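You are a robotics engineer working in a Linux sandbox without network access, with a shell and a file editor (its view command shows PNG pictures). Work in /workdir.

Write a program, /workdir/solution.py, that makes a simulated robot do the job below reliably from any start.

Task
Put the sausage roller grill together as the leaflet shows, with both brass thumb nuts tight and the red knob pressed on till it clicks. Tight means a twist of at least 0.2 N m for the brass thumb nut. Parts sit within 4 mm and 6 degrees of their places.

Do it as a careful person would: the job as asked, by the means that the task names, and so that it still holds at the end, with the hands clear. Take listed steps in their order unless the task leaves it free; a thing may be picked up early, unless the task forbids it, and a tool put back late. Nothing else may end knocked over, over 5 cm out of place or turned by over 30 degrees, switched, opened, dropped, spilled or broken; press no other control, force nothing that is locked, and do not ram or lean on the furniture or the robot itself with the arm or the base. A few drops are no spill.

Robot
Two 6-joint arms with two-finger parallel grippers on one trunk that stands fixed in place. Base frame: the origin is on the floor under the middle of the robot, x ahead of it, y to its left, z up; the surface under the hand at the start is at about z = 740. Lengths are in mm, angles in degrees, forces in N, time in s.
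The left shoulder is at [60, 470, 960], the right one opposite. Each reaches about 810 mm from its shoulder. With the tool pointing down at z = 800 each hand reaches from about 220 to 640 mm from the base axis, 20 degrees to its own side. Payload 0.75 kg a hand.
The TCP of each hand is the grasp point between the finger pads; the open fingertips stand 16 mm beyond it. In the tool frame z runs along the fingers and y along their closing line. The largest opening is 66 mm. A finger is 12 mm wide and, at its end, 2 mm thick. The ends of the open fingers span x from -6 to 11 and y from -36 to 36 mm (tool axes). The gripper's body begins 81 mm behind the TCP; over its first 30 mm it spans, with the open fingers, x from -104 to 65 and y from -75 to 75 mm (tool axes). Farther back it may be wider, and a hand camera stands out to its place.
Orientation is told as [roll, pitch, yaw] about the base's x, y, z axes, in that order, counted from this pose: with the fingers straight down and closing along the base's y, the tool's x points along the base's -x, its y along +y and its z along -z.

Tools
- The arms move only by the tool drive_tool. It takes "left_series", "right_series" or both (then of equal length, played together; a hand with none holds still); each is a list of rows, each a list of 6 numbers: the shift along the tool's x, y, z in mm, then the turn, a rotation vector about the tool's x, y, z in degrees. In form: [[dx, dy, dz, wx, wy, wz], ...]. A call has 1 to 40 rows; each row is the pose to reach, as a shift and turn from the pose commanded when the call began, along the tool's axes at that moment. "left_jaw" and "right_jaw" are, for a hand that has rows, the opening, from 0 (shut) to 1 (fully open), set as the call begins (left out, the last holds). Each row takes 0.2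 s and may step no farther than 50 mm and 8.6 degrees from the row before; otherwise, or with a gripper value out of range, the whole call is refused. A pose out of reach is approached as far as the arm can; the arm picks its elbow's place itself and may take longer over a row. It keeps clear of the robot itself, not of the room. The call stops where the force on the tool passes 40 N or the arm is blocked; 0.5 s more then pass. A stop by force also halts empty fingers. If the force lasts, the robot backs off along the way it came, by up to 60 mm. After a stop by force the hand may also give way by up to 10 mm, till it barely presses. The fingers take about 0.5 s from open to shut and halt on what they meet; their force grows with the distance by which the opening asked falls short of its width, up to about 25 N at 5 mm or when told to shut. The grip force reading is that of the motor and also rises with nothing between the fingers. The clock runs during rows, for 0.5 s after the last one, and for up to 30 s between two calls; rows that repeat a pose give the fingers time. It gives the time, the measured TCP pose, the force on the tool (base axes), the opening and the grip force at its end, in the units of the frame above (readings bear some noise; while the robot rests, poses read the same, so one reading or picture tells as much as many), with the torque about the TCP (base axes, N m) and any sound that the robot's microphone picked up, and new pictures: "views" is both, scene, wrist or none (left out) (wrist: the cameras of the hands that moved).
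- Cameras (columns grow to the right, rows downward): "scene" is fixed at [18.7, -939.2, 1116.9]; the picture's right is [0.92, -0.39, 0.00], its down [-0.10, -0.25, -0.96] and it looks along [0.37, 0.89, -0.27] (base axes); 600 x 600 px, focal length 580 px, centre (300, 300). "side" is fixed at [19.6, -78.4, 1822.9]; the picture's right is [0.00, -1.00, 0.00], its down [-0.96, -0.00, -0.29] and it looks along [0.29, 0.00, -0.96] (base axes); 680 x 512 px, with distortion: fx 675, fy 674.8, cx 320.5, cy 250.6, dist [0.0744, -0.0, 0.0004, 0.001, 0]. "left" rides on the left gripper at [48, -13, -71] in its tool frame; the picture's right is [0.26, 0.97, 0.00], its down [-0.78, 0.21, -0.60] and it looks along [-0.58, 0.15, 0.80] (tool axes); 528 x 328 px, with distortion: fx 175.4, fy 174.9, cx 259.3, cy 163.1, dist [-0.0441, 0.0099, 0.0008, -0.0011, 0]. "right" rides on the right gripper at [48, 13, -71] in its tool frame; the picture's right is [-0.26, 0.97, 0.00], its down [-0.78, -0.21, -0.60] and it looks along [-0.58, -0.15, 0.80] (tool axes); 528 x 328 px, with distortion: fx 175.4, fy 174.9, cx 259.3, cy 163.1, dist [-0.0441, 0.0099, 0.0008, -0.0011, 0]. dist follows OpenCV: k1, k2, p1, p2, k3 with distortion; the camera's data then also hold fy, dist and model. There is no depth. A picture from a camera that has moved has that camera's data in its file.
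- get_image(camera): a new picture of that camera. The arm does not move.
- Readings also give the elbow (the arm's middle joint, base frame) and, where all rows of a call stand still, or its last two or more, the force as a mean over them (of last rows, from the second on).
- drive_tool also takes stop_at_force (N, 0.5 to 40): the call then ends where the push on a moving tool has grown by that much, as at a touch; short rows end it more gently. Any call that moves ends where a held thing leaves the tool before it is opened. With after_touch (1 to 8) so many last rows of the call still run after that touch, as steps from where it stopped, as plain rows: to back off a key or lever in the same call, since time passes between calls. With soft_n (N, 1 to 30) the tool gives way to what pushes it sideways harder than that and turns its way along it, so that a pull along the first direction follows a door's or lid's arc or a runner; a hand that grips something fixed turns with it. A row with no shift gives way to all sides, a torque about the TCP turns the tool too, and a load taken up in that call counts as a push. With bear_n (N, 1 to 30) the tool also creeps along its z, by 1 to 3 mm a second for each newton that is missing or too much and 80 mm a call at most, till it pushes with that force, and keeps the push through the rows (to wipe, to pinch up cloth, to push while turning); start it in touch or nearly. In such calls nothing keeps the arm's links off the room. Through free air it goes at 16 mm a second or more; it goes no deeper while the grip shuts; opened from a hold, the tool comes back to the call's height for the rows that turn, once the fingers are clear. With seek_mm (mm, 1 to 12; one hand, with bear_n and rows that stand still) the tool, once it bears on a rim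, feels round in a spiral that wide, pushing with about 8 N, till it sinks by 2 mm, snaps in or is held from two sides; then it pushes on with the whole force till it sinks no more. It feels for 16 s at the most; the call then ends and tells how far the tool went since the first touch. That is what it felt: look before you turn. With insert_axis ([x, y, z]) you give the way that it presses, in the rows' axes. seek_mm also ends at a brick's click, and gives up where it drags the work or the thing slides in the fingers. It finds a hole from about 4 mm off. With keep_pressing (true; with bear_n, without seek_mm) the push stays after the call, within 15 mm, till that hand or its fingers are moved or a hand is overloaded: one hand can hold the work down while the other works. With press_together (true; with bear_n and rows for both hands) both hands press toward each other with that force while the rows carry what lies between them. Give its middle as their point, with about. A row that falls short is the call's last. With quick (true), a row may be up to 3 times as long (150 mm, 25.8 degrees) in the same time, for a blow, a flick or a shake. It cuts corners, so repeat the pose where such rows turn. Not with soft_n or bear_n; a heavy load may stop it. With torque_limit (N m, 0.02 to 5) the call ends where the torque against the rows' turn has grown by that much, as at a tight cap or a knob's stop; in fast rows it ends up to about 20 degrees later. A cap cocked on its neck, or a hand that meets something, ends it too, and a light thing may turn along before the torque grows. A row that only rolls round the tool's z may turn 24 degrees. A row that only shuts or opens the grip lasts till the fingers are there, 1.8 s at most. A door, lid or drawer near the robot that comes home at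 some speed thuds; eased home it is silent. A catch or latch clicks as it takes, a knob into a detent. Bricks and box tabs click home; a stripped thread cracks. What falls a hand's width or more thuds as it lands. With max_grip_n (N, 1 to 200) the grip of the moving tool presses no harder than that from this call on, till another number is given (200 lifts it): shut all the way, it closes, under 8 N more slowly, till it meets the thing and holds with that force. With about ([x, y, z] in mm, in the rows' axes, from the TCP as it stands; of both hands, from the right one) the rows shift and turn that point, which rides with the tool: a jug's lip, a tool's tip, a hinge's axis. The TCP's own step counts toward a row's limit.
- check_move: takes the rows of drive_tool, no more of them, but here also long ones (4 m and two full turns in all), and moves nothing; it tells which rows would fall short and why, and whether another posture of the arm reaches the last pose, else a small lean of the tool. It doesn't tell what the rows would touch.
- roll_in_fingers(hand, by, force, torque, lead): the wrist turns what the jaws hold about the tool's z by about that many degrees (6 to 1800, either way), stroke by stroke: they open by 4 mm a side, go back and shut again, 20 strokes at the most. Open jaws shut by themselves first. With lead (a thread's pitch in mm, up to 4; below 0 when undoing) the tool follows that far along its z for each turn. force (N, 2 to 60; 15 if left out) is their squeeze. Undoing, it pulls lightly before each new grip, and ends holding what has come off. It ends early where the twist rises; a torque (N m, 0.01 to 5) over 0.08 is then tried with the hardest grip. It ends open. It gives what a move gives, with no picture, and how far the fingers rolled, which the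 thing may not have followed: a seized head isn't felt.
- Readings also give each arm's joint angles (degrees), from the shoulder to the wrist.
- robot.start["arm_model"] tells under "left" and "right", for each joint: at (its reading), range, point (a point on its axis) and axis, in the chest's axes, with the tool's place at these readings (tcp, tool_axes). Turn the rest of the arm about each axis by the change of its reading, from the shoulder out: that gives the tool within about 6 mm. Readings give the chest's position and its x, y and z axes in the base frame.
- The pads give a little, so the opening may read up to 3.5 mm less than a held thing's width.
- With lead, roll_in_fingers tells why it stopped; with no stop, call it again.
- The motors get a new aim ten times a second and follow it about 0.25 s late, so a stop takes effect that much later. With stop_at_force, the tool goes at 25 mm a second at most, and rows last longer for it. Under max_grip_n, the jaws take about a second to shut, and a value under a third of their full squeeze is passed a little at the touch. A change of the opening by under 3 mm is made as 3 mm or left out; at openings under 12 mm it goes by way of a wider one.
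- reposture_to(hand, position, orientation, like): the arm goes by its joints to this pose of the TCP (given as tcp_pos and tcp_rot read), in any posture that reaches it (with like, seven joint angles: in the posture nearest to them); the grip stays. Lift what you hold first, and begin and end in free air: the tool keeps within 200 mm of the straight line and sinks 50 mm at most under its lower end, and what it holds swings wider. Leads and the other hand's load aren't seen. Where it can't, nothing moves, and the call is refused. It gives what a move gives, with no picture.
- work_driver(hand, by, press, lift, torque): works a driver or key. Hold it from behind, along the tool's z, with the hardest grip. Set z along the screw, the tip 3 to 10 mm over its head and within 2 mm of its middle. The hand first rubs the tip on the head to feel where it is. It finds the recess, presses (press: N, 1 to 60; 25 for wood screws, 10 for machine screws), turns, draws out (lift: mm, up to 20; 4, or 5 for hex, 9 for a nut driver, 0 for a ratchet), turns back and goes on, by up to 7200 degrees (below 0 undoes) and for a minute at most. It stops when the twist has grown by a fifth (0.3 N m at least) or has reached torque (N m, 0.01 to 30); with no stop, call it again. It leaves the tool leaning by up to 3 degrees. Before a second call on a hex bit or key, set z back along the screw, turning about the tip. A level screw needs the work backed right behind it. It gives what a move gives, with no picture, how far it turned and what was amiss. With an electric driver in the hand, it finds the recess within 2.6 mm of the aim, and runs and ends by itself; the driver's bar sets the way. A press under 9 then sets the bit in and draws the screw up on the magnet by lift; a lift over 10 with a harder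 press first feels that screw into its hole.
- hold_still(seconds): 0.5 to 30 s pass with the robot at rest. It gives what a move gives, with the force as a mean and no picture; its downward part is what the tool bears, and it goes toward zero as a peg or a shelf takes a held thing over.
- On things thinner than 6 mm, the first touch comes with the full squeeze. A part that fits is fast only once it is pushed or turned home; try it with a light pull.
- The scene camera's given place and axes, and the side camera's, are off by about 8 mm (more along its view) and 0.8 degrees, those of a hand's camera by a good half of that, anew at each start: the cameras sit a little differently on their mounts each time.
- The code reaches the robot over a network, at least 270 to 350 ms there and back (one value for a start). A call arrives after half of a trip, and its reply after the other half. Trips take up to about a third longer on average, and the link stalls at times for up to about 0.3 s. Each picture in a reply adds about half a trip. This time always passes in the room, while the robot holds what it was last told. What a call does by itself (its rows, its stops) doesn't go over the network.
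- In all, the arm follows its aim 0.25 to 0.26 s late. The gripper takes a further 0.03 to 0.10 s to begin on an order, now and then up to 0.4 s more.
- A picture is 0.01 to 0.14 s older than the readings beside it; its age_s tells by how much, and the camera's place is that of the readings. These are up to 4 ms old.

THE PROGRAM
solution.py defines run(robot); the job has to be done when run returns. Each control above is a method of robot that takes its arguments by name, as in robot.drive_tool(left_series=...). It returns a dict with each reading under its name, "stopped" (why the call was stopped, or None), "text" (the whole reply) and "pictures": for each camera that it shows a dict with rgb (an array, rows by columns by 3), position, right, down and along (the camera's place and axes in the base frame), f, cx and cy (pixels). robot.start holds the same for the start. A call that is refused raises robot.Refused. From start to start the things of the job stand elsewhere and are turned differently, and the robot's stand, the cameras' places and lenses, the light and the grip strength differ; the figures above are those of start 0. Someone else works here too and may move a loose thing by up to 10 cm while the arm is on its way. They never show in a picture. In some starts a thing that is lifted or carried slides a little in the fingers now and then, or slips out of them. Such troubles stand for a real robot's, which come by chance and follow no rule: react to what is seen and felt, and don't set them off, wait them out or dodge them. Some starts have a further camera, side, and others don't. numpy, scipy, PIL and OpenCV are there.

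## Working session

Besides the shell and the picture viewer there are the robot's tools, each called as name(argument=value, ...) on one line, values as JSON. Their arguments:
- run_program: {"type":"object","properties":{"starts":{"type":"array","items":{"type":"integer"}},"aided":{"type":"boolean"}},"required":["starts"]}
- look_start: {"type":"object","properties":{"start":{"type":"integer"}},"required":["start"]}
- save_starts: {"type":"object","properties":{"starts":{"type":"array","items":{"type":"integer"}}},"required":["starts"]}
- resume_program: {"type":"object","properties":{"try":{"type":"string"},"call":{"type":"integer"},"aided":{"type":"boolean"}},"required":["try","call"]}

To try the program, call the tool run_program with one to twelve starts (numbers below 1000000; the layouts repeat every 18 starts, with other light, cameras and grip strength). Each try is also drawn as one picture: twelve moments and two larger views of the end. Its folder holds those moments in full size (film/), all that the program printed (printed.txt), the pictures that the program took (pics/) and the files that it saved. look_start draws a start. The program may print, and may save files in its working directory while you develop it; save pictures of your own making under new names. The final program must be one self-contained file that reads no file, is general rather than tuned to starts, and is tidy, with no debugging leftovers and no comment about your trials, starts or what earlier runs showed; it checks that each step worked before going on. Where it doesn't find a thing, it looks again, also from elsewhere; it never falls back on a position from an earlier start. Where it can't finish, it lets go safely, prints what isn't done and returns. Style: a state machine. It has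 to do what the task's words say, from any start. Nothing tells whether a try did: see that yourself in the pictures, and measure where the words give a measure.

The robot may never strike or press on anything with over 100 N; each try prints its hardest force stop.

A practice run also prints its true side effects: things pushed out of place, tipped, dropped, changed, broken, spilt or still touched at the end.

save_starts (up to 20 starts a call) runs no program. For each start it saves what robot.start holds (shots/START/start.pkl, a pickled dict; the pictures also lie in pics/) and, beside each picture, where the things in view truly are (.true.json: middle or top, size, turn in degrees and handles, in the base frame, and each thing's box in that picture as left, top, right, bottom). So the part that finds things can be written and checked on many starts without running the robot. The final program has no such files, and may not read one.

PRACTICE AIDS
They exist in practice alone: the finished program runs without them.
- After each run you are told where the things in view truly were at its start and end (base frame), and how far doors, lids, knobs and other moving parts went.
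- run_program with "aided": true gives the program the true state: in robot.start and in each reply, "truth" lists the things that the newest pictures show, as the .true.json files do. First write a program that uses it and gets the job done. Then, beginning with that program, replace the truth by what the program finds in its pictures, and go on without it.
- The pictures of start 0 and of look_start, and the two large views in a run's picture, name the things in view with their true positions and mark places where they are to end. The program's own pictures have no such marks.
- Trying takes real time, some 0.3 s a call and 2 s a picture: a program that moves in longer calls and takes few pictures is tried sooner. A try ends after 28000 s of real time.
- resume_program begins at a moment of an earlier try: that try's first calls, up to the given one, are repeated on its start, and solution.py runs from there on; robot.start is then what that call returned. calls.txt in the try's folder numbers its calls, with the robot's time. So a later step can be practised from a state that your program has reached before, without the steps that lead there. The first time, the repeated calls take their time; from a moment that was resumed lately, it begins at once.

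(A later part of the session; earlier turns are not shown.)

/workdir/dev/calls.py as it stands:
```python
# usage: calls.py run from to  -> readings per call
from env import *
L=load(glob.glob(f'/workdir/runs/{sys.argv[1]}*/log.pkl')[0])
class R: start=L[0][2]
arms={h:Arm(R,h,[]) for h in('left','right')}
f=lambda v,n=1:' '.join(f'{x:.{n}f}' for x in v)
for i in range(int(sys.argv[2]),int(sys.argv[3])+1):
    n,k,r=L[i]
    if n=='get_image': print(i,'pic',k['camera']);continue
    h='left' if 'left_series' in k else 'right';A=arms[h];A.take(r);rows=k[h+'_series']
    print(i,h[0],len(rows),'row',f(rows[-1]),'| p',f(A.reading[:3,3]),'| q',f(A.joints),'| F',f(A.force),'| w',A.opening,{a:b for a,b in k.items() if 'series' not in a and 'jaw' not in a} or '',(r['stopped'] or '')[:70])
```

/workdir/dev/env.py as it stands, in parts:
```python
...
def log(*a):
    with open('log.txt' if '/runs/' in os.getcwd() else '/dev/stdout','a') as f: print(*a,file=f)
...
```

run_program(starts=[36,64,47,20,21,25,34,63])

```text
start 36: the program ran to its end; ended at 365 s after 152 calls; force stops 0; side effects: none; picture: runs/026_start36/film.png
truly, at the start (base frame, mm): roller grill body middle [412.0, -67.0, 818.0], turned 167.0 degrees; grease pan middle [448.0, -295.0, 762.0], turned -90.0 degrees; steel roller middle [295.0, 215.0, 774.0], turned -90.0 degrees; steel roller middle [353.0, 215.0, 774.0], turned -90.0 degrees; steel roller middle [411.0, 215.0, 774.0], turned -90.0 degrees; steel roller middle [469.0, 215.0, 774.0], turned -90.0 degrees; steel roller middle [527.0, 215.0, 774.0], turned -90.0 degrees; black keeper bar middle [450.0, -412.0, 757.0], turned -90.0 degrees; black keeper bar middle [450.0, -462.0, 757.0], turned -90.0 degrees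; brass thumb nut middle [266.0, -227.0, 760.0], turned -48.0 degrees; brass thumb nut middle [272.0, -346.0, 760.0], turned 149.0 degrees; red heat knob middle [293.0, -439.0, 763.0], turned -131.0 degrees; blue prep board middle [410.0, -60.0, 746.0], turned -90.0 degrees; roller cradle middle [410.0, 215.0, 764.0], turned -90.0 degrees; roller grill leaflet middle [692.0, -14.0, 873.0], turned -88.0 degrees
truly, at the end (base frame, mm): roller grill body middle [412.0, -67.0, 818.0], turned 167.0 degrees; grease pan middle [402.0, -298.0, 762.0], turned -92.0 degrees; steel roller middle [295.0, 215.0, 774.0], turned -90.0 degrees; steel roller middle [353.0, 215.0, 774.0], turned -90.0 degrees; steel roller middle [411.0, 215.0, 774.0], turned -90.0 degrees; steel roller middle [469.0, 215.0, 774.0], turned -90.0 degrees; steel roller middle [527.0, 215.0, 774.0], turned -90.0 degrees; black keeper bar middle [450.0, -412.0, 757.0], turned -90.0 degrees; black keeper bar middle [450.0, -462.0, 757.0], turned -90.0 degrees; brass thumb nut middle [266.0, -227.0, 760.0], turned -48.0 degrees; brass thumb nut middle [272.0, -346.0, 760.0], turned 149.0 degrees; red heat knob middle [293.0, -439.0, 763.0], turned -131.0 degrees; roller cradle middle [410.0, 215.0, 764.0], turned -90.0 degrees
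Trouble in fetch: the fingers did not get to the pan
Trouble in fetch: the fingers did not get to the pan
Trouble in fetch: the fingers did not get to the pan
Trouble in fetch: the fingers did not get to the pan
Trouble in fetch: the fingers did not get to the pan
Trouble in fetch: the fingers did not get to the pan
Trouble in fetch: the fingers did not get to the pan
Trouble in fetch: the fingers did not get to the pan
Not done: the pan, roller 1, roller 2, roller 3, roller 4, roller 5, bar 1, bar 2, nut 1, nut 2, the knob

start 64: the program ran to its end; ended at 2078 s after 1090 calls; force stops 1, the hardest at 40 N; side effects: none; picture: runs/026_start64/film.png
truly, at the start (base frame, mm): roller grill body middle [533.0, -95.0, 818.0], turned 80.0 degrees; grease pan middle [549.0, -346.0, 762.0], turned -90.0 degrees; steel roller middle [392.0, 163.0, 774.0], turned -90.0 degrees; steel roller middle [450.0, 163.0, 774.0], turned -90.0 degrees; steel roller middle [508.0, 164.0, 774.0], turned -90.0 degrees; steel roller middle [566.0, 164.0, 774.0], turned -90.0 degrees; steel roller middle [624.0, 165.0, 774.0], turned -90.0 degrees; black keeper bar middle [552.0, -463.0, 757.0], turned -90.0 degrees; black keeper bar middle [553.0, -513.0, 757.0], turned -90.0 degrees; brass thumb nut middle [381.0, 9.0, 760.0], turned 5.0 degrees; brass thumb nut middle [405.0, -506.0, 760.0], turned -64.0 degrees; red heat knob middle [390.0, -377.0, 763.0], turned 43.0 degrees; blue prep board middle [509.0, -111.0, 746.0], turned -90.0 degrees; roller cradle middle [507.0, 164.0, 764.0], turned -90.0 degrees
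truly, at the end (base frame, mm): roller grill body middle [534.0, -96.0, 818.0], turned 80.0 degrees; grease pan middle [541.0, -130.0, 808.0], turned 79.0 degrees; steel roller middle [495.0, -121.0, 836.0], turned -101.0 degrees; steel roller middle [528.0, -126.0, 836.0], turned -101.0 degrees; steel roller middle [561.0, -132.0, 836.0], turned -101.0 degrees; steel roller middle [592.0, -139.0, 836.0], turned -100.0 degrees; steel roller middle [463.0, -115.0, 836.0], turned 80.0 degrees; black keeper bar middle [543.0, -45.0, 865.0], turned 79.0 degrees; black keeper bar middle [513.0, -211.0, 865.0], turned -100.0 degrees; brass thumb nut middle [632.0, -60.0, 879.0], turned -72.0 degrees; brass thumb nut middle [601.0, -227.0, 879.0], turned -4.0 degrees; red heat knob middle [595.0, -11.0, 826.0], turned 71.0 degrees; roller cradle middle [508.0, 164.0, 764.0], turned -90.0 degrees
Done: the pan
Done: roller 1
Done: roller 2
Done: roller 3
Done: roller 4
Done: roller 5
Trouble in fit: the bar lies too badly in the fingers
Done: bar 1
Trouble in fit: bar 2 is not in its place
Done: bar 2
Trouble in fasten: the fingers did not get to the nut
Trouble in fasten: the fingers did not get to the nut
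Done: nut 1
Done: nut 2
Trouble in fasten: the knob did not click
Done: the knob
The grill is put together.

start 47: the program ran to its end; ended at 1593 s after 807 calls; force stops 0; side effects: none; picture: runs/026_start47/film.png
truly, at the start (base frame, mm): roller grill body middle [438.0, -54.0, 818.0], turned 26.0 degrees; grease pan middle [498.0, -295.0, 762.0], turned -90.0 degrees; steel roller middle [345.0, 215.0, 774.0], turned -90.0 degrees; steel roller middle [403.0, 215.0, 774.0], turned -90.0 degrees; steel roller middle [461.0, 215.0, 774.0], turned -90.0 degrees; steel roller middle [519.0, 215.0, 774.0], turned -90.0 degrees; steel roller middle [577.0, 215.0, 774.0], turned -90.0 degrees; black keeper bar middle [500.0, -412.0, 757.0], turned -90.0 degrees; black keeper bar middle [491.0, -463.0, 757.0], turned -90.0 degrees; brass thumb nut middle [320.0, -235.0, 760.0], turned -142.0 degrees; brass thumb nut middle [342.0, -320.0, 760.0], turned -90.0 degrees; red heat knob middle [345.0, -395.0, 763.0], turned -90.0 degrees; roller cradle middle [460.0, 215.0, 764.0], turned -90.0 degrees; blue prep board middle [460.0, -60.0, 746.0], turned -90.0 degrees
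truly, at the end (base frame, mm): roller grill body middle [435.0, -58.0, 818.0], turned 24.0 degrees; grease pan middle [411.0, -84.0, 808.0], turned 24.0 degrees; steel roller middle [392.0, -42.0, 836.0], turned -156.0 degrees; steel roller middle [380.0, -10.0, 836.0], turned 24.0 degrees; steel roller middle [406.0, -71.0, 836.0], turned -156.0 degrees; steel roller middle [418.0, -101.0, 836.0], turned -156.0 degrees; steel roller middle [433.0, -131.0, 836.0], turned 24.0 degrees; black keeper bar middle [482.0, -38.0, 865.0], turned -156.0 degrees; black keeper bar middle [328.0, -105.0, 865.0], turned 24.0 degrees; brass thumb nut middle [519.0, -119.0, 879.0], turned -137.0 degrees; brass thumb nut middle [364.0, -188.0, 879.0], turned -99.0 degrees; red heat knob middle [540.0, -61.0, 826.0], turned -67.0 degrees; roller cradle middle [457.0, 215.0, 764.0], turned -91.0 degrees
Done: the pan
Done: roller 1
Done: roller 2
Done: roller 3
Done: roller 4
Trouble in fetch: the fingers did not get to the roller
Done: roller 5
Done: bar 1
Done: bar 2
Done: nut 1
Done: nut 2
Trouble in fit: stopped in row 14 (right hand): the arm was blocked (hand on something outside); the commanded pose is now the measured one
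Trouble in fit: stopped in row 3 (right hand): the arm was blocked (hand on something outside); the commanded pose is now the measured one
Done: the knob
The grill is put together.

start 20: the program ran to its end; ended at 1561 s after 808 calls; force stops 0; side effects: none; picture: runs/026_start20/film.png
truly, at the start (base frame, mm): roller grill body middle [470.0, -111.0, 818.0], turned -90.0 degrees; grease pan middle [498.0, -345.0, 762.0], turned -90.0 degrees; steel roller middle [345.0, 165.0, 774.0], turned -90.0 degrees; steel roller middle [403.0, 165.0, 774.0], turned -90.0 degrees; steel roller middle [461.0, 165.0, 774.0], turned -90.0 degrees; steel roller middle [519.0, 165.0, 774.0], turned -90.0 degrees; steel roller middle [577.0, 165.0, 774.0], turned -90.0 degrees; black keeper bar middle [500.0, -462.0, 757.0], turned -90.0 degrees; black keeper bar middle [500.0, -512.0, 757.0], turned -90.0 degrees; brass thumb nut middle [290.0, -43.0, 752.0], turned -127.0 degrees; brass thumb nut middle [317.0, -406.0, 760.0], turned 131.0 degrees; red heat knob middle [348.0, -477.0, 763.0], turned -113.0 degrees; blue prep board middle [460.0, -110.0, 746.0], turned -90.0 degrees; roller cradle middle [460.0, 165.0, 764.0], turned -90.0 degrees; roller grill leaflet middle [762.0, -121.0, 873.0], turned -90.0 degrees
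truly, at the end (base frame, mm): roller grill body middle [476.0, -108.0, 818.0], turned -89.0 degrees; grease pan middle [461.0, -75.0, 808.0], turned -89.0 degrees; steel roller middle [443.0, -75.0, 836.0], turned 91.0 degrees; steel roller middle [476.0, -77.0, 836.0], turned -89.0 degrees; steel roller middle [508.0, -74.0, 836.0], turned -89.0 degrees; steel roller middle [541.0, -75.0, 836.0], turned -89.0 degrees; steel roller middle [409.0, -77.0, 836.0], turned -89.0 degrees; black keeper bar middle [476.0, -160.0, 865.0], turned -90.0 degrees; black keeper bar middle [474.0, 10.0, 865.0], turned 91.0 degrees; brass thumb nut middle [387.0, -162.0, 879.0], turned 87.0 degrees; brass thumb nut middle [384.0, 8.0, 879.0], turned -114.0 degrees; red heat knob middle [432.0, -203.0, 826.0], turned -11.0 degrees; roller cradle middle [460.0, 167.0, 764.0], turned -90.0 degrees
Done: the pan
Done: roller 1
Done: roller 2
Done: roller 3
Done: roller 4
Trouble in fetch: the fingers did not get to the roller
Done: roller 5
Trouble in fit: bar 1 is not in its place
Trouble in fit: bar 1 is not in its place
Done: bar 1
Done: bar 2
Done: nut 1
Trouble in fasten: the fingers did not get to the nut
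Trouble in fasten: the fingers did not get to the nut
Trouble in fasten: the fingers did not get to the nut
Done: nut 2
Done: the knob
The grill is put together.

start 21: the program ran to its end; ended at 770 s after 419 calls; force stops 1, the hardest at 43 N; side effects: none; picture: runs/026_start21/film.png
truly, at the start (base frame, mm): roller grill body middle [466.0, -63.0, 818.0], turned -91.0 degrees; grease pan middle [490.0, -298.0, 762.0], turned -91.0 degrees; steel roller middle [345.0, 215.0, 774.0], turned -91.0 degrees; steel roller middle [403.0, 214.0, 774.0], turned -91.0 degrees; steel roller middle [461.0, 213.0, 774.0], turned -91.0 degrees; steel roller middle [519.0, 212.0, 774.0], turned -91.0 degrees; steel roller middle [577.0, 211.0, 774.0], turned -91.0 degrees; black keeper bar middle [450.0, -419.0, 757.0], turned 87.0 degrees; black keeper bar middle [489.0, -465.0, 757.0], turned -91.0 degrees; brass thumb nut middle [282.0, -82.0, 753.0], turned 88.0 degrees; brass thumb nut middle [333.0, -320.0, 760.0], turned -91.0 degrees; red heat knob middle [331.0, -369.0, 763.0], turned -16.0 degrees; roller cradle middle [460.0, 213.0, 764.0], turned -91.0 degrees; blue prep board middle [456.0, -62.0, 746.0], turned -91.0 degrees
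truly, at the end (base frame, mm): roller grill body middle [469.0, -89.0, 818.0], turned -90.0 degrees; grease pan middle [455.0, -56.0, 808.0], turned -91.0 degrees; steel roller middle [409.0, -372.0, 764.0], turned 146.0 degrees; steel roller middle [469.0, -56.0, 836.0], turned -90.0 degrees; steel roller middle [502.0, -58.0, 836.0], turned -90.0 degrees; steel roller middle [535.0, -58.0, 836.0], turned -90.0 degrees; steel roller middle [586.0, 184.0, 774.0], turned -91.0 degrees; black keeper bar middle [456.0, -444.0, 757.0], turned 87.0 degrees; black keeper bar middle [496.0, -489.0, 757.0], turned -91.0 degrees; brass thumb nut middle [282.0, -82.0, 753.0], turned 88.0 degrees; brass thumb nut middle [332.0, -353.0, 760.0], turned -91.0 degrees; red heat knob middle [337.0, -394.0, 763.0], turned -16.0 degrees; roller cradle middle [470.0, 187.0, 764.0], turned -91.0 degrees
Done: the pan
Trouble in fetch: the fingers did not get to the roller
Trouble in fit: roller 1 is not in its place
Done: roller 1
Trouble in fetch: stopped in row 2 (left hand): the force on the tool passed its limit at 43 N (the readings are from after the stop); the commanded pose is now the measured one
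Trouble in fit: roller 2 is not in its place
Done: roller 2
Done: roller 3
Trouble in fetch: the fingers did not get to the roller
Trouble in fetch: the fingers did not get to the roller
Trouble in fetch: the roller is no longer between the fingers
Trouble in fit: roller 4 is not in its place
Trouble in fit: the roller has shifted in the fingers
Trouble in recover: stopped in row 15 (right hand): the arm was blocked; the commanded pose is now the measured one
Trouble in recover: stopped in row 7 (right hand): the arm was blocked; the commanded pose is now the measured one
Trouble in recover: stopped in row 9 (right hand): the held thing left the tool; the commanded pose is now the measured one
Not done: roller 4, roller 5, bar 1, bar 2, nut 1, nut 2, the knob

start 25: the program ran to its end; ended at 1239 s after 562 calls; force stops 1, the hardest at 40 N; side effects: none; picture: runs/026_start25/film.png
truly, at the start (base frame, mm): roller grill body middle [520.0, -61.0, 818.0], turned -90.0 degrees; grease pan middle [548.0, -295.0, 762.0], turned -90.0 degrees; steel roller middle [395.0, 215.0, 774.0], turned -90.0 degrees; steel roller middle [453.0, 215.0, 774.0], turned -90.0 degrees; steel roller middle [511.0, 215.0, 774.0], turned -90.0 degrees; steel roller middle [569.0, 215.0, 774.0], turned -90.0 degrees; steel roller middle [627.0, 215.0, 774.0], turned -90.0 degrees; black keeper bar middle [550.0, -412.0, 757.0], turned -90.0 degrees; black keeper bar middle [560.0, -458.0, 757.0], turned -100.0 degrees; brass thumb nut middle [384.0, -515.0, 754.0], turned -1.0 degrees; brass thumb nut middle [400.0, -335.0, 760.0], turned -63.0 degrees; red heat knob middle [412.0, -413.0, 763.0], turned 171.0 degrees; roller cradle middle [510.0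, 215.0, 764.0], turned -90.0 degrees; blue prep board middle [510.0, -60.0, 746.0], turned -90.0 degrees
truly, at the end (base frame, mm): roller grill body middle [515.0, -52.0, 818.0], turned -90.0 degrees; grease pan middle [502.0, -19.0, 808.0], turned -90.0 degrees; steel roller middle [483.0, -20.0, 836.0], turned 90.0 degrees; steel roller middle [516.0, -20.0, 836.0], turned -90.0 degrees; steel roller middle [549.0, -20.0, 836.0], turned -90.0 degrees; steel roller middle [581.0, -20.0, 836.0], turned -90.0 degrees; steel roller middle [450.0, -21.0, 836.0], turned -90.0 degrees; black keeper bar middle [516.0, -104.0, 865.0], turned -90.0 degrees; black keeper bar middle [515.0, 66.0, 865.0], turned 90.0 degrees; brass thumb nut middle [425.0, 66.0, 879.0], turned -147.0 degrees; brass thumb nut middle [426.0, -104.0, 879.0], turned -92.0 degrees; red heat knob middle [471.0, -146.0, 826.0], turned -108.0 degrees; roller cradle middle [504.0, 224.0, 764.0], turned -90.0 degrees
Done: the pan
Done: roller 1
Done: roller 2
Done: roller 3
Done: roller 4
Done: roller 5
Done: bar 1
Done: bar 2
Trouble in fit: stopped in row 4 (right hand): the held thing left the tool; the commanded pose is now the measured one
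Done: nut 1
Trouble in fasten: the fingers did not get to the nut
Trouble in fasten: stopped in row 2 (left hand): the force on the tool passed its limit at 40 N (the readings are from after the stop); the commanded pose is now the measured one
Done: nut 2
Done: the knob
The grill is put together.

start 34: the program ran to its end; ended at 1369 s after 661 calls; force stops 0; side effects: none; picture: runs/026_start34/film.png
truly, at the start (base frame, mm): roller grill body middle [534.0, -161.0, 818.0], turned -93.0 degrees; grease pan middle [548.0, -395.0, 762.0], turned -90.0 degrees; steel roller middle [395.0, 115.0, 774.0], turned -90.0 degrees; steel roller middle [453.0, 115.0, 774.0], turned -90.0 degrees; steel roller middle [511.0, 115.0, 774.0], turned -90.0 degrees; steel roller middle [569.0, 115.0, 774.0], turned -90.0 degrees; steel roller middle [627.0, 115.0, 774.0], turned -90.0 degrees; black keeper bar middle [550.0, -512.0, 757.0], turned -90.0 degrees; black keeper bar middle [550.0, -562.0, 757.0], turned -90.0 degrees; brass thumb nut middle [341.0, -169.0, 752.0], turned -151.0 degrees; brass thumb nut middle [376.0, -427.0, 760.0], turned -146.0 degrees; red heat knob middle [365.0, -501.0, 763.0], turned 44.0 degrees; blue prep board middle [510.0, -160.0, 746.0], turned -90.0 degrees; roller cradle middle [510.0, 115.0, 764.0], turned -90.0 degrees
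truly, at the end (base frame, mm): roller grill body middle [534.0, -161.0, 818.0], turned -93.0 degrees; grease pan middle [522.0, -129.0, 808.0], turned -93.0 degrees; steel roller middle [469.0, -124.0, 836.0], turned -93.0 degrees; steel roller middle [503.0, -125.0, 836.0], turned -93.0 degrees; steel roller middle [536.0, -128.0, 836.0], turned -93.0 degrees; steel roller middle [569.0, -129.0, 836.0], turned -93.0 degrees; steel roller middle [602.0, -132.0, 836.0], turned -93.0 degrees; black keeper bar middle [530.0, -214.0, 865.0], turned -93.0 degrees; black keeper bar middle [541.0, -43.0, 865.0], turned 87.0 degrees; brass thumb nut middle [441.0, -208.0, 879.0], turned -158.0 degrees; brass thumb nut middle [450.0, -39.0, 879.0], turned -67.0 degrees; red heat knob middle [484.0, -253.0, 826.0], turned 142.0 degrees; blue prep board middle [510.0, -160.0, 746.0], turned -90.0 degrees; roller cradle middle [510.0, 116.0, 764.0], turned -90.0 degrees
Done: the pan
Done: roller 1
Done: roller 2
Done: roller 3
Done: roller 4
Done: roller 5
Done: bar 1
Done: bar 2
Done: nut 1
Trouble in fasten: the fingers did not get to the nut
Trouble in fasten: the fingers did not get to the nut
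Trouble in fasten: the fingers did not get to the nut
Done: nut 2
Done: the knob
The grill is put together.

start 63: the program ran to its end; ended at 687 s after 363 calls; force stops 0; side effects: grill bar is still touched; picture: runs/026_start63/film.png
truly, at the start (base frame, mm): roller grill body middle [520.0, -11.0, 818.0], turned -90.0 degrees; grease pan middle [548.0, -245.0, 762.0], turned -90.0 degrees; steel roller middle [395.0, 265.0, 774.0], turned -90.0 degrees; steel roller middle [453.0, 265.0, 774.0], turned -90.0 degrees; steel roller middle [511.0, 265.0, 774.0], turned -90.0 degrees; steel roller middle [569.0, 265.0, 774.0], turned -90.0 degrees; steel roller middle [627.0, 265.0, 774.0], turned -90.0 degrees; black keeper bar middle [550.0, -362.0, 757.0], turned -90.0 degrees; black keeper bar middle [550.0, -412.0, 757.0], turned -90.0 degrees; brass thumb nut middle [377.0, -103.0, 760.0], turned -84.0 degrees; brass thumb nut middle [374.0, -342.0, 760.0], turned -152.0 degrees; red heat knob middle [407.0, -406.0, 763.0], turned -86.0 degrees; blue prep board middle [510.0, -10.0, 746.0], turned -90.0 degrees; roller cradle middle [510.0, 265.0, 764.0], turned -90.0 degrees
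truly, at the end (base frame, mm): roller grill body middle [546.0, -4.0, 818.0], turned -102.0 degrees; grease pan middle [539.0, 29.0, 808.0], turned -102.0 degrees; steel roller middle [520.0, 33.0, 836.0], turned 78.0 degrees; steel roller middle [552.0, 29.0, 836.0], turned -102.0 degrees; steel roller middle [585.0, 21.0, 836.0], turned -102.0 degrees; steel roller middle [616.0, 16.0, 836.0], turned -102.0 degrees; steel roller middle [488.0, 39.0, 836.0], turned -102.0 degrees; black keeper bar middle [535.0, -55.0, 865.0], turned -102.0 degrees; black keeper bar middle [542.0, 116.0, 904.0], turned 78.0 degrees; brass thumb nut middle [377.0, -103.0, 760.0], turned -84.0 degrees; brass thumb nut middle [374.0, -342.0, 760.0], turned -152.0 degrees; red heat knob middle [407.0, -406.0, 763.0], turned -86.0 degrees; roller cradle middle [513.0, 265.0, 764.0], turned -90.0 degrees; blue prep board middle [510.0, -10.0, 746.0], turned -90.0 degrees; roller grill leaflet middle [812.0, 13.0, 873.0], turned -92.0 degrees
Done: the pan
Done: roller 1
Done: roller 2
Done: roller 3
Done: roller 4
Done: roller 5
Done: bar 1
Trouble in fit: the bar would not go in
Trouble in recover: there is no room to put the bar down
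Trouble in recover: there is no room to put the bar down
Trouble in recover: there is no room to put the bar down
Trouble in recover: there is no room to put the bar down
Trouble in recover: there is no room to put the bar down
Trouble in recover: there is no room to put the bar down
Trouble in recover: there is no room to put the bar down
Trouble in withdraw: there is no room to put the bar down
Trouble in withdraw: there is no room to put the bar down
Trouble in withdraw: there is no room to put the bar down
Not done: bar 2, nut 1, nut 2, the knob
```

```bash
cd /workdir; export OMP_NUM_THREADS=1 OPENBLAS_NUM_THREADS=1; cat > dev/tr.sh <<'EOF'
# usage: tr.sh run [before] : the log lines before each trouble
grep -n -B${2:-4} "TROUBLE" /workdir/runs/$1*/log.txt | grep -v "checkpoint" | cut -c1-${3:-150}
EOF
grep -v track runs/026_start36/log.txt | sed -n 10,26p | cut -c1-150; python dev/calls.py 026_start36 32 46 | cut -c1-150
```

```text
    spotted bar [ 453. -411.  757.] 0.76/92
  located bar [ 454. -410.  757.] 0 0 0.78/110
    spotted knob [ 297. -438.  763.] 0.74/25
  located knob [ 297. -438.  763.] 0 0 0.85/39
    spotted nut [ 269. -226.  760.] 0.79/47
  located nut [ 269. -227.  760.] 0 0 0.83/40
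    spotted nut [ 276. -345.  760.] 0.75/35
  located nut [ 276. -345.  760.] 0 0 0.83/40
== choose the pan 55.0 call 26
checkpoint thepan call 26
== fetch the pan 55.0 call 26
plan [('r', 0, [93.0, 3.0, 20.0]), ('r', 0, [93.0, 3.0, 20.0])]
TROUBLE in fetch: the fingers did not get to the pan
checkpoint trouble34 call 34
== recover the pan 80.8 call 34
      ODD pan 0.31/128
== fetch the pan 94.3 call 42
32 r 2 row 0.3 2.6 6.7 -0.7 0.2 -0.1 | p 561.7 -295.1 773.1 | q 18.3 59.8 -31.8 2.7 61.4 -72.4 | F -4.7 -2.8 15.2 | w 17.1  
33 r 2 row 2.5 8.0 9.5 -1.3 0.4 0.8 | p 561.8 -295.2 773.0 | q 18.3 59.9 -31.9 2.8 61.5 -72.5 | F -1.8 -2.0 22.1 | w 16.8  
34 r 2 row 1.6 4.1 6.5 -0.6 0.5 0.2 | p 561.9 -295.2 772.9 | q 18.3 59.7 -31.4 2.8 60.8 -72.4 | F 5.5 1.3 28.6 | w 16.8  
35 l 3 row 0.0 0.0 0.0 0.0 0.0 0.0 | p 324.9 411.6 1045.5 | q -10.5 -4.9 8.7 -2.7 86.8 5.5 | F 1.2 0.1 -0.6 | w 66.1  
36 l 3 row -3.5 -1.7 -43.3 0.1 0.6 0.4 | p 326.7 412.4 1088.6 | q -10.1 -4.2 -0.2 -2.8 95.5 6.0 | F -4.4 0.2 -4.0 | w 66.1  
37 r 3 row 0.0 0.0 0.0 0.0 0.0 0.0 | p 563.8 -295.4 773.1 | q 18.3 59.5 -31.2 2.4 60.1 -71.9 | F 8.7 1.9 27.3 | w 24.1  
38 r 3 row -4.9 -6.2 -63.0 1.9 -0.8 -0.3 | p 549.3 -296.2 791.3 | q 18.6 57.6 -31.2 2.7 65.8 -71.5 | F 2.4 0.2 -5.0 | w 24.4  
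39 r 17 row -200.7 170.1 -254.8 -0.2 -5.4 73.6 | p 393.2 -97.3 1057.5 | q 47.1 38.7 -49.8 2.7 97.0 32.0 | F 1.1 0.7 -3.9 | w 66.1  
40 pic right
41 r 7 row -5.2 -225.8 43.1 3.5 6.5 1.0 | p 460.1 -309.7 1001.5 | q 20.7 28.5 -23.0 2.4 88.4 6.2 | F 10.2 4.4 1.9 | w 66.1  
42 pic right
43 r 21 row -97.2 -22.2 196.1 -2.7 -1.5 105.4 | p 547.1 -301.8 812.0 | q 18.0 53.2 -27.2 3.1 63.8 107.5 | F 2.1 0.1 1.8 | w 16.2  
44 pic right
45 r 3 row 0.9 -4.8 32.0 -0.3 -0.6 0.3 | p 543.0 -299.8 779.8 | q 18.7 55.8 -25.2 2.1 59.2 109.0 | F 1.4 0.5 3.5 | w 16.2  
46 pic right
```

```bash
cd /workdir; export OMP_NUM_THREADS=1 OPENBLAS_NUM_THREADS=1; grep -n "pan" runs/026_start36/log.txt | head -30 | cut -c1-110;  python dev/calls.py 026_start36 27 32 | cut -c1-150; python dev/calls.py 026_start36 47 50 | cut -c1-150; python dev/rp.py 026_start36 thepan fetch 2 1.2 28 30 42 46
```

```text
1:== take_stock the pan 0.0 call 0
7:    spotted pan [ 449. -297.  761.] 0.73/123
8:  located pan [ 449. -294.  761.] 0 0 0.78/115
19:== choose the pan 55.0 call 26
20:checkpoint thepan call 26
21:== fetch the pan 55.0 call 26
23:      track pan 0 0.79/66 17.6 [2.6 0.1 0.3 0.1 0.1 0.2]
24:      track pan 1 0.81/66 21.1 [2.8 3.1 0.3 0.1 0.1 0.2]
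25:      track pan 0 0.79/57 22.1 [ 0.1  0.   0.   0.  -0.  -0.1]
26:TROUBLE in fetch: the fingers did not get to the pan
28:== recover the pan 80.8 call 34
29:      ODD pan 0.31/128
32:      track pan 0 0.55/116 14.4 [-2.2  0.4  0.  -0.   0.  -0.2]
33:      track pan 1 0.79/114 42.7 [-8.   0.5  0.2  0.  -0.  -0.2]
34:== fetch the pan 94.3 call 42
37:      track pan 0 0.73/160 45.9 [-3.7  0.4 -0.2 -0.  -0.1  0.1]
38:      track pan 1 0.77/156 55.3 [-5.2  0.4 -0.3 -0.  -0.3  0.1]
40:      track pan 0 0.75/112 39.1 [-0.  -0.1  0.1  0.  -0.1 -0.1]
41:TROUBLE in fetch: the fingers did not get to the pan
43:== recover the pan 119.7 call 50
46:      track pan 0 0.80/116 45.8 [ 0.6 -0.4  0.2  0.  -0.  -0.1]
47:      track pan 1 0.80/117 46.4 [ 0.7 -0.5  0.2  0.  -0.  -0.2]
48:== fetch the pan 133.7 call 58
50:      track pan 0 0.79/172 62.9 [-3.1  0.5 -0.  -0.1  0.1  0.1]
51:      track pan 1 0.80/174 68.2 [-3.6  0.6 -0.1 -0.1  0.1  0.1]
53:      track pan 0 0.72/131 40.5 [-0.2  0.2 -0.1 -0.   0.   0. ]
54:TROUBLE in fetch: the fingers did not get to the pan
56:== recover the pan 157.9 call 66
59:      track pan 0 0.57/115 18.8 [-0.1 -0.3 -0.1  0.   0.  -0.3]
60:      track pan 1 0.78/116 43.5 [-5.3 -0.5  0.2  0.  -0.  -0.5]
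27 r 19 row -267.3 -0.2 18.1 1.4 -5.0 -76.5 | p 553.2 -296.0 809.2 | q 18.5 54.9 -29.8 2.7 64.6 -72.3 | F 0.7 0.0 2.5 | w 16.2  
28 pic right
29 r 3 row 3.8 -5.2 28.6 -0.5 0.1 1.1 | p 555.7 -296.9 779.6 | q 18.3 58.6 -30.8 2.7 62.6 -71.5 | F -1.3 0.0 2.6 | w 16.2  
30 pic right
31 r 3 row -4.6 -4.6 10.2 0.9 -0.3 -1.3 | p 560.0 -295.8 773.2 | q 18.3 59.8 -31.8 2.7 61.9 -72.3 | F -11.1 -3.9 10.1 | w 16.8  
32 r 2 row 0.3 2.6 6.7 -0.7 0.2 -0.1 | p 561.7 -295.1 773.1 | q 18.3 59.8 -31.8 2.7 61.4 -72.4 | F -4.7 -2.8 15.2 | w 17.1  
47 r 3 row -4.5 0.8 12.9 -0.0 0.5 -0.1 | p 544.8 -301.5 773.1 | q 18.3 56.5 -25.1 2.7 58.0 107.9 | F -0.2 1.4 14.2 | w 17.1  
48 r 2 row 3.6 0.8 3.6 0.0 -0.0 -0.4 | p 546.4 -300.9 773.0 | q 18.3 56.7 -25.5 2.7 58.0 107.8 | F -10.4 -3.6 19.8 | w 17.4  
49 r 2 row -2.6 -7.4 8.9 1.4 -0.5 0.0 | p 546.6 -300.9 772.9 | q 18.3 56.7 -25.5 2.7 58.1 107.8 | F -4.6 -1.3 25.5 | w 17.1  
50 r 2 row -1.1 -3.7 6.1 0.8 -0.3 -0.0 | p 546.6 -300.9 772.9 | q 18.3 56.7 -25.4 2.8 57.9 107.7 | F -3.3 -1.5 30.9 | w 16.8  
Trouble in fetch: the fingers did not get to the pan
Trouble in fetch: the fingers did not get to the pan
end 59 drive_tool
```

View /workdir/tmp/a.png

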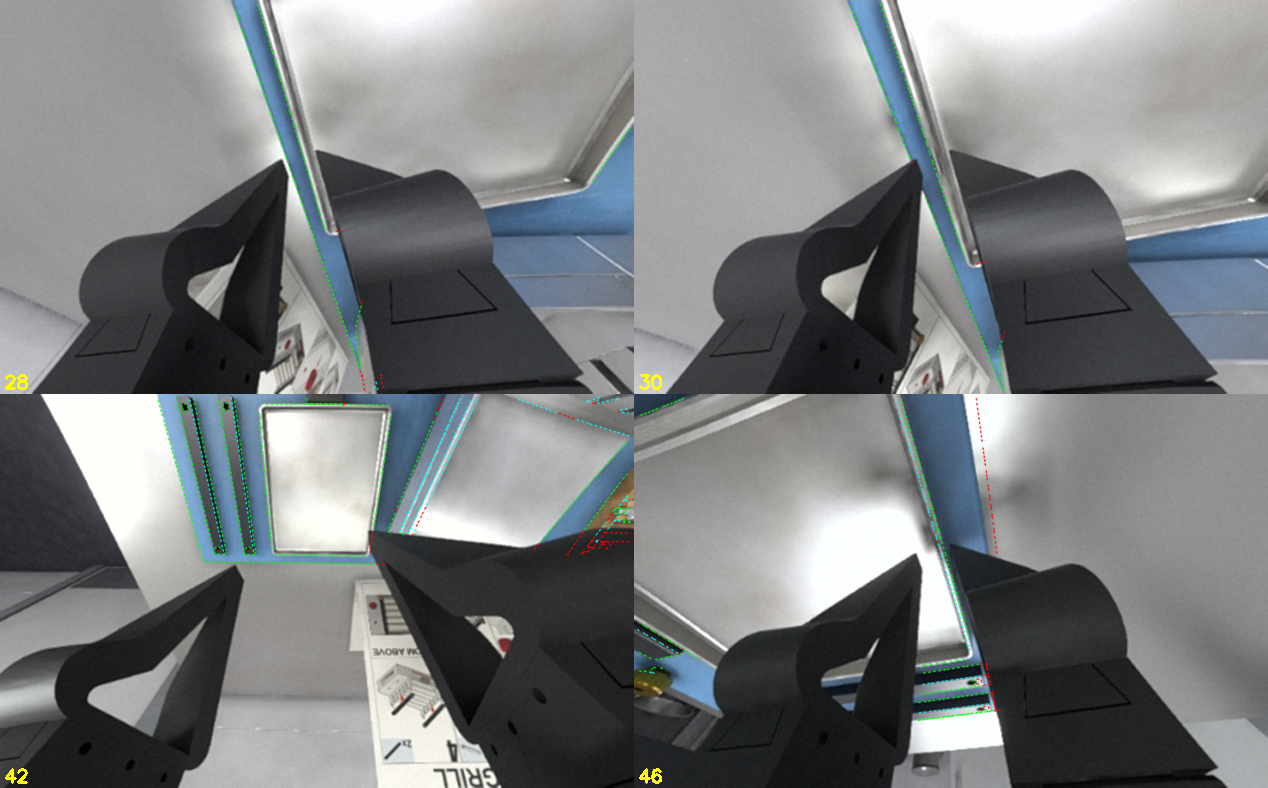

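```bash
cd /workdir; export OMP_NUM_THREADS=1 OPENBLAS_NUM_THREADS=1; grep "gripped pan" runs/02[2-6]*/log.txt | cut -c6-100; for r in 47 20 21; do echo == $r; grep -B6 -A1 "did not get to the roller" runs/026_start$r/log.txt | grep -v "==" | cut -c1-120; done
```

```text
024_start18/log.txt:  gripped pan 2.4 [-0.  -0.1  0.8  0.3 -0.3  0.2]
024_start18/log.txt:  gripped pan 26.4 [ 1.5  0.3  0.   0.2 -0.5 -0.4]
024_start29/log.txt:  gripped pan 26.5 [ 0.5 -0.8  1.1  0.   0.2  0.1]
024_start45/log.txt:  gripped pan 26.4 [ 0.3  1.1  0.5  0.5 -0.1 -0.2]
024_start46/log.txt:  gripped pan 26.6 [ 0.6  0.1  0.5  0.1 -0.2  0.1]
024_start46/log.txt:  gripped pan 2.6 [-1.8 -0.9  1.1 -0.1  0.1  0.2]
024_start46/log.txt:  gripped pan 2.6 [-1.  -0.1  1.3 -0.   0.4 -0. ]
024_start46/log.txt:  gripped pan 2.6 [-0.9  1.7  0.8 -0.2  0.3 -0.3]
026_start20/log.txt:  gripped pan 26.5 [-0.1 -1.6 -0.1 -0.2 -0.1 -0. ]
026_start21/log.txt:  gripped pan 26.5 [-0.4 -0.4  0.4  0.1  0.2 -0.1]
026_start25/log.txt:  gripped pan 26.5 [-0.4 -0.3  1.   0.2  0.2 -0.1]
026_start34/log.txt:  gripped pan 26.6 [-0.7 -0.3 -0.1 -0.2 -0.2 -0.3]
026_start47/log.txt:  gripped pan 26.4 [-0.1  0.4  0.   0.1  0.2 -0. ]
026_start63/log.txt:  gripped pan 26.6 [ 1.1  0.7  0.7  0.2 -0.3  0.1]
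026_start64/log.txt:  gripped pan 26.5 [-0.1  0.8  0.4 -0.  -0.1  0.1]
026_start64/log.txt:  gripped pan 2.5 [-0.5  0.2  0.6  0.1  0.2  0.1]
== 47
checkpoint roller5 call 206
plan [('l', 20, [-0.0, -26.0, 9.0]), ('l', 48, [-0.0, -26.0, 9.0]), ('r', 46, [0.0, -5.0, 9.0]), ('r', 14, [0.0, -5.0, 9
      track roller 0 0.71/109 33.7 [-0.7 -0.5 -0.1  0.  -0.  -0.1]
      track roller 1 0.72/107 34.2 [-0.7 -0.7 -0.1  0.  -0.  -0. ]
      track roller 0 0.66/130 33.0 [-0.   0.1 -0.1  0.  -0.  -0. ]
TROUBLE in fetch: the fingers did not get to the roller
checkpoint trouble214 call 214
== 20
checkpoint roller5 call 214
plan [('l', 22, [0.0, -6.0, 9.0]), ('l', 28, [0.0, -6.0, 9.0])]
      track roller 0 0.75/115 40.1 [-0.7 -0.4  0.  -0.   0.  -0.1]
      track roller 1 0.74/120 40.2 [-0.8 -0.8  0.   0.  -0.  -0.1]
      track roller 0 0.77/139 51.2 [-0. -0.  0.  0. -0.  0.]
TROUBLE in fetch: the fingers did not get to the roller
checkpoint trouble222 call 222
== 21
plan [('l', 20, [-0.0, -16.0, 9.0]), ('l', 35, [-0.0, -16.0, 9.0])]
      ODD roller 0.24/77
      track roller 0 0.75/118 41.2 [ 0.1 -0.4  0.   0.   0.   0.1]
      track roller 1 0.75/118 41.1 [ 0.1 -0.6  0.   0.   0.   0.1]
      ODD roller 0.08/53
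      track roller 0 0.74/140 47.5 [-0.  -0.1  0.1  0.   0.  -0. ]
TROUBLE in fetch: the fingers did not get to the roller
checkpoint trouble82 call 82
--
plan [('l', 10, [0.0, -5.0, 9.0]), ('l', 22, [0.0, -5.0, 9.0])]
      ODD roller 0.05/45
      track roller 0 0.72/116 36.7 [ 0.1 -0.2 -0.1 -0.   0.   0. ]
      track roller 1 0.71/116 36.2 [ 0.1 -0.3 -0.1 -0.  -0.   0. ]
      ODD body 0.26/48
      track roller 0 0.39/140 -1.5 [-0.   0.  -0.1  0.  -0.  -0. ]
TROUBLE in fetch: the fingers did not get to the roller
checkpoint trouble294 call 294
--
      track roller 1 0.62/70 15.6 [ 0.3  0.1 -0.  -0.  -0.  -0.2]
plan [('l', 10, [0.0, -5.0, 9.0]), ('l', 22, [0.0, -5.0, 9.0])]
      track roller 0 0.78/119 45.1 [-0.5  0.9  0.1  0.  -0.  -0.2]
      track roller 1 0.79/120 46.6 [-0.6  1.5  0.   0.   0.  -0.2]
      track roller 0 0.79/138 53.4 [-0.  -0.1 -0.1  0.  -0.   0.1]
TROUBLE in fetch: the fingers did not get to the roller
checkpoint trouble314 call 314
```

```bash
cd /workdir; wc -l src/*.py; ls runs | tail -10
```

```text
   106 src/a_geometry.py
   129 src/b_shapes.py
   197 src/c_picture.py
   162 src/d_parts.py
   217 src/e_arm.py
   326 src/f_world.py
   134 src/g_cell.py
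   204 src/h_plan.py
    96 src/i_handling.py
   207 src/j_fitting.py
   165 src/k_machine.py
  1943 total
024_start46
025_start0
026_start20
026_start21
026_start25
026_start34
026_start36
026_start47
026_start63
026_start64
```

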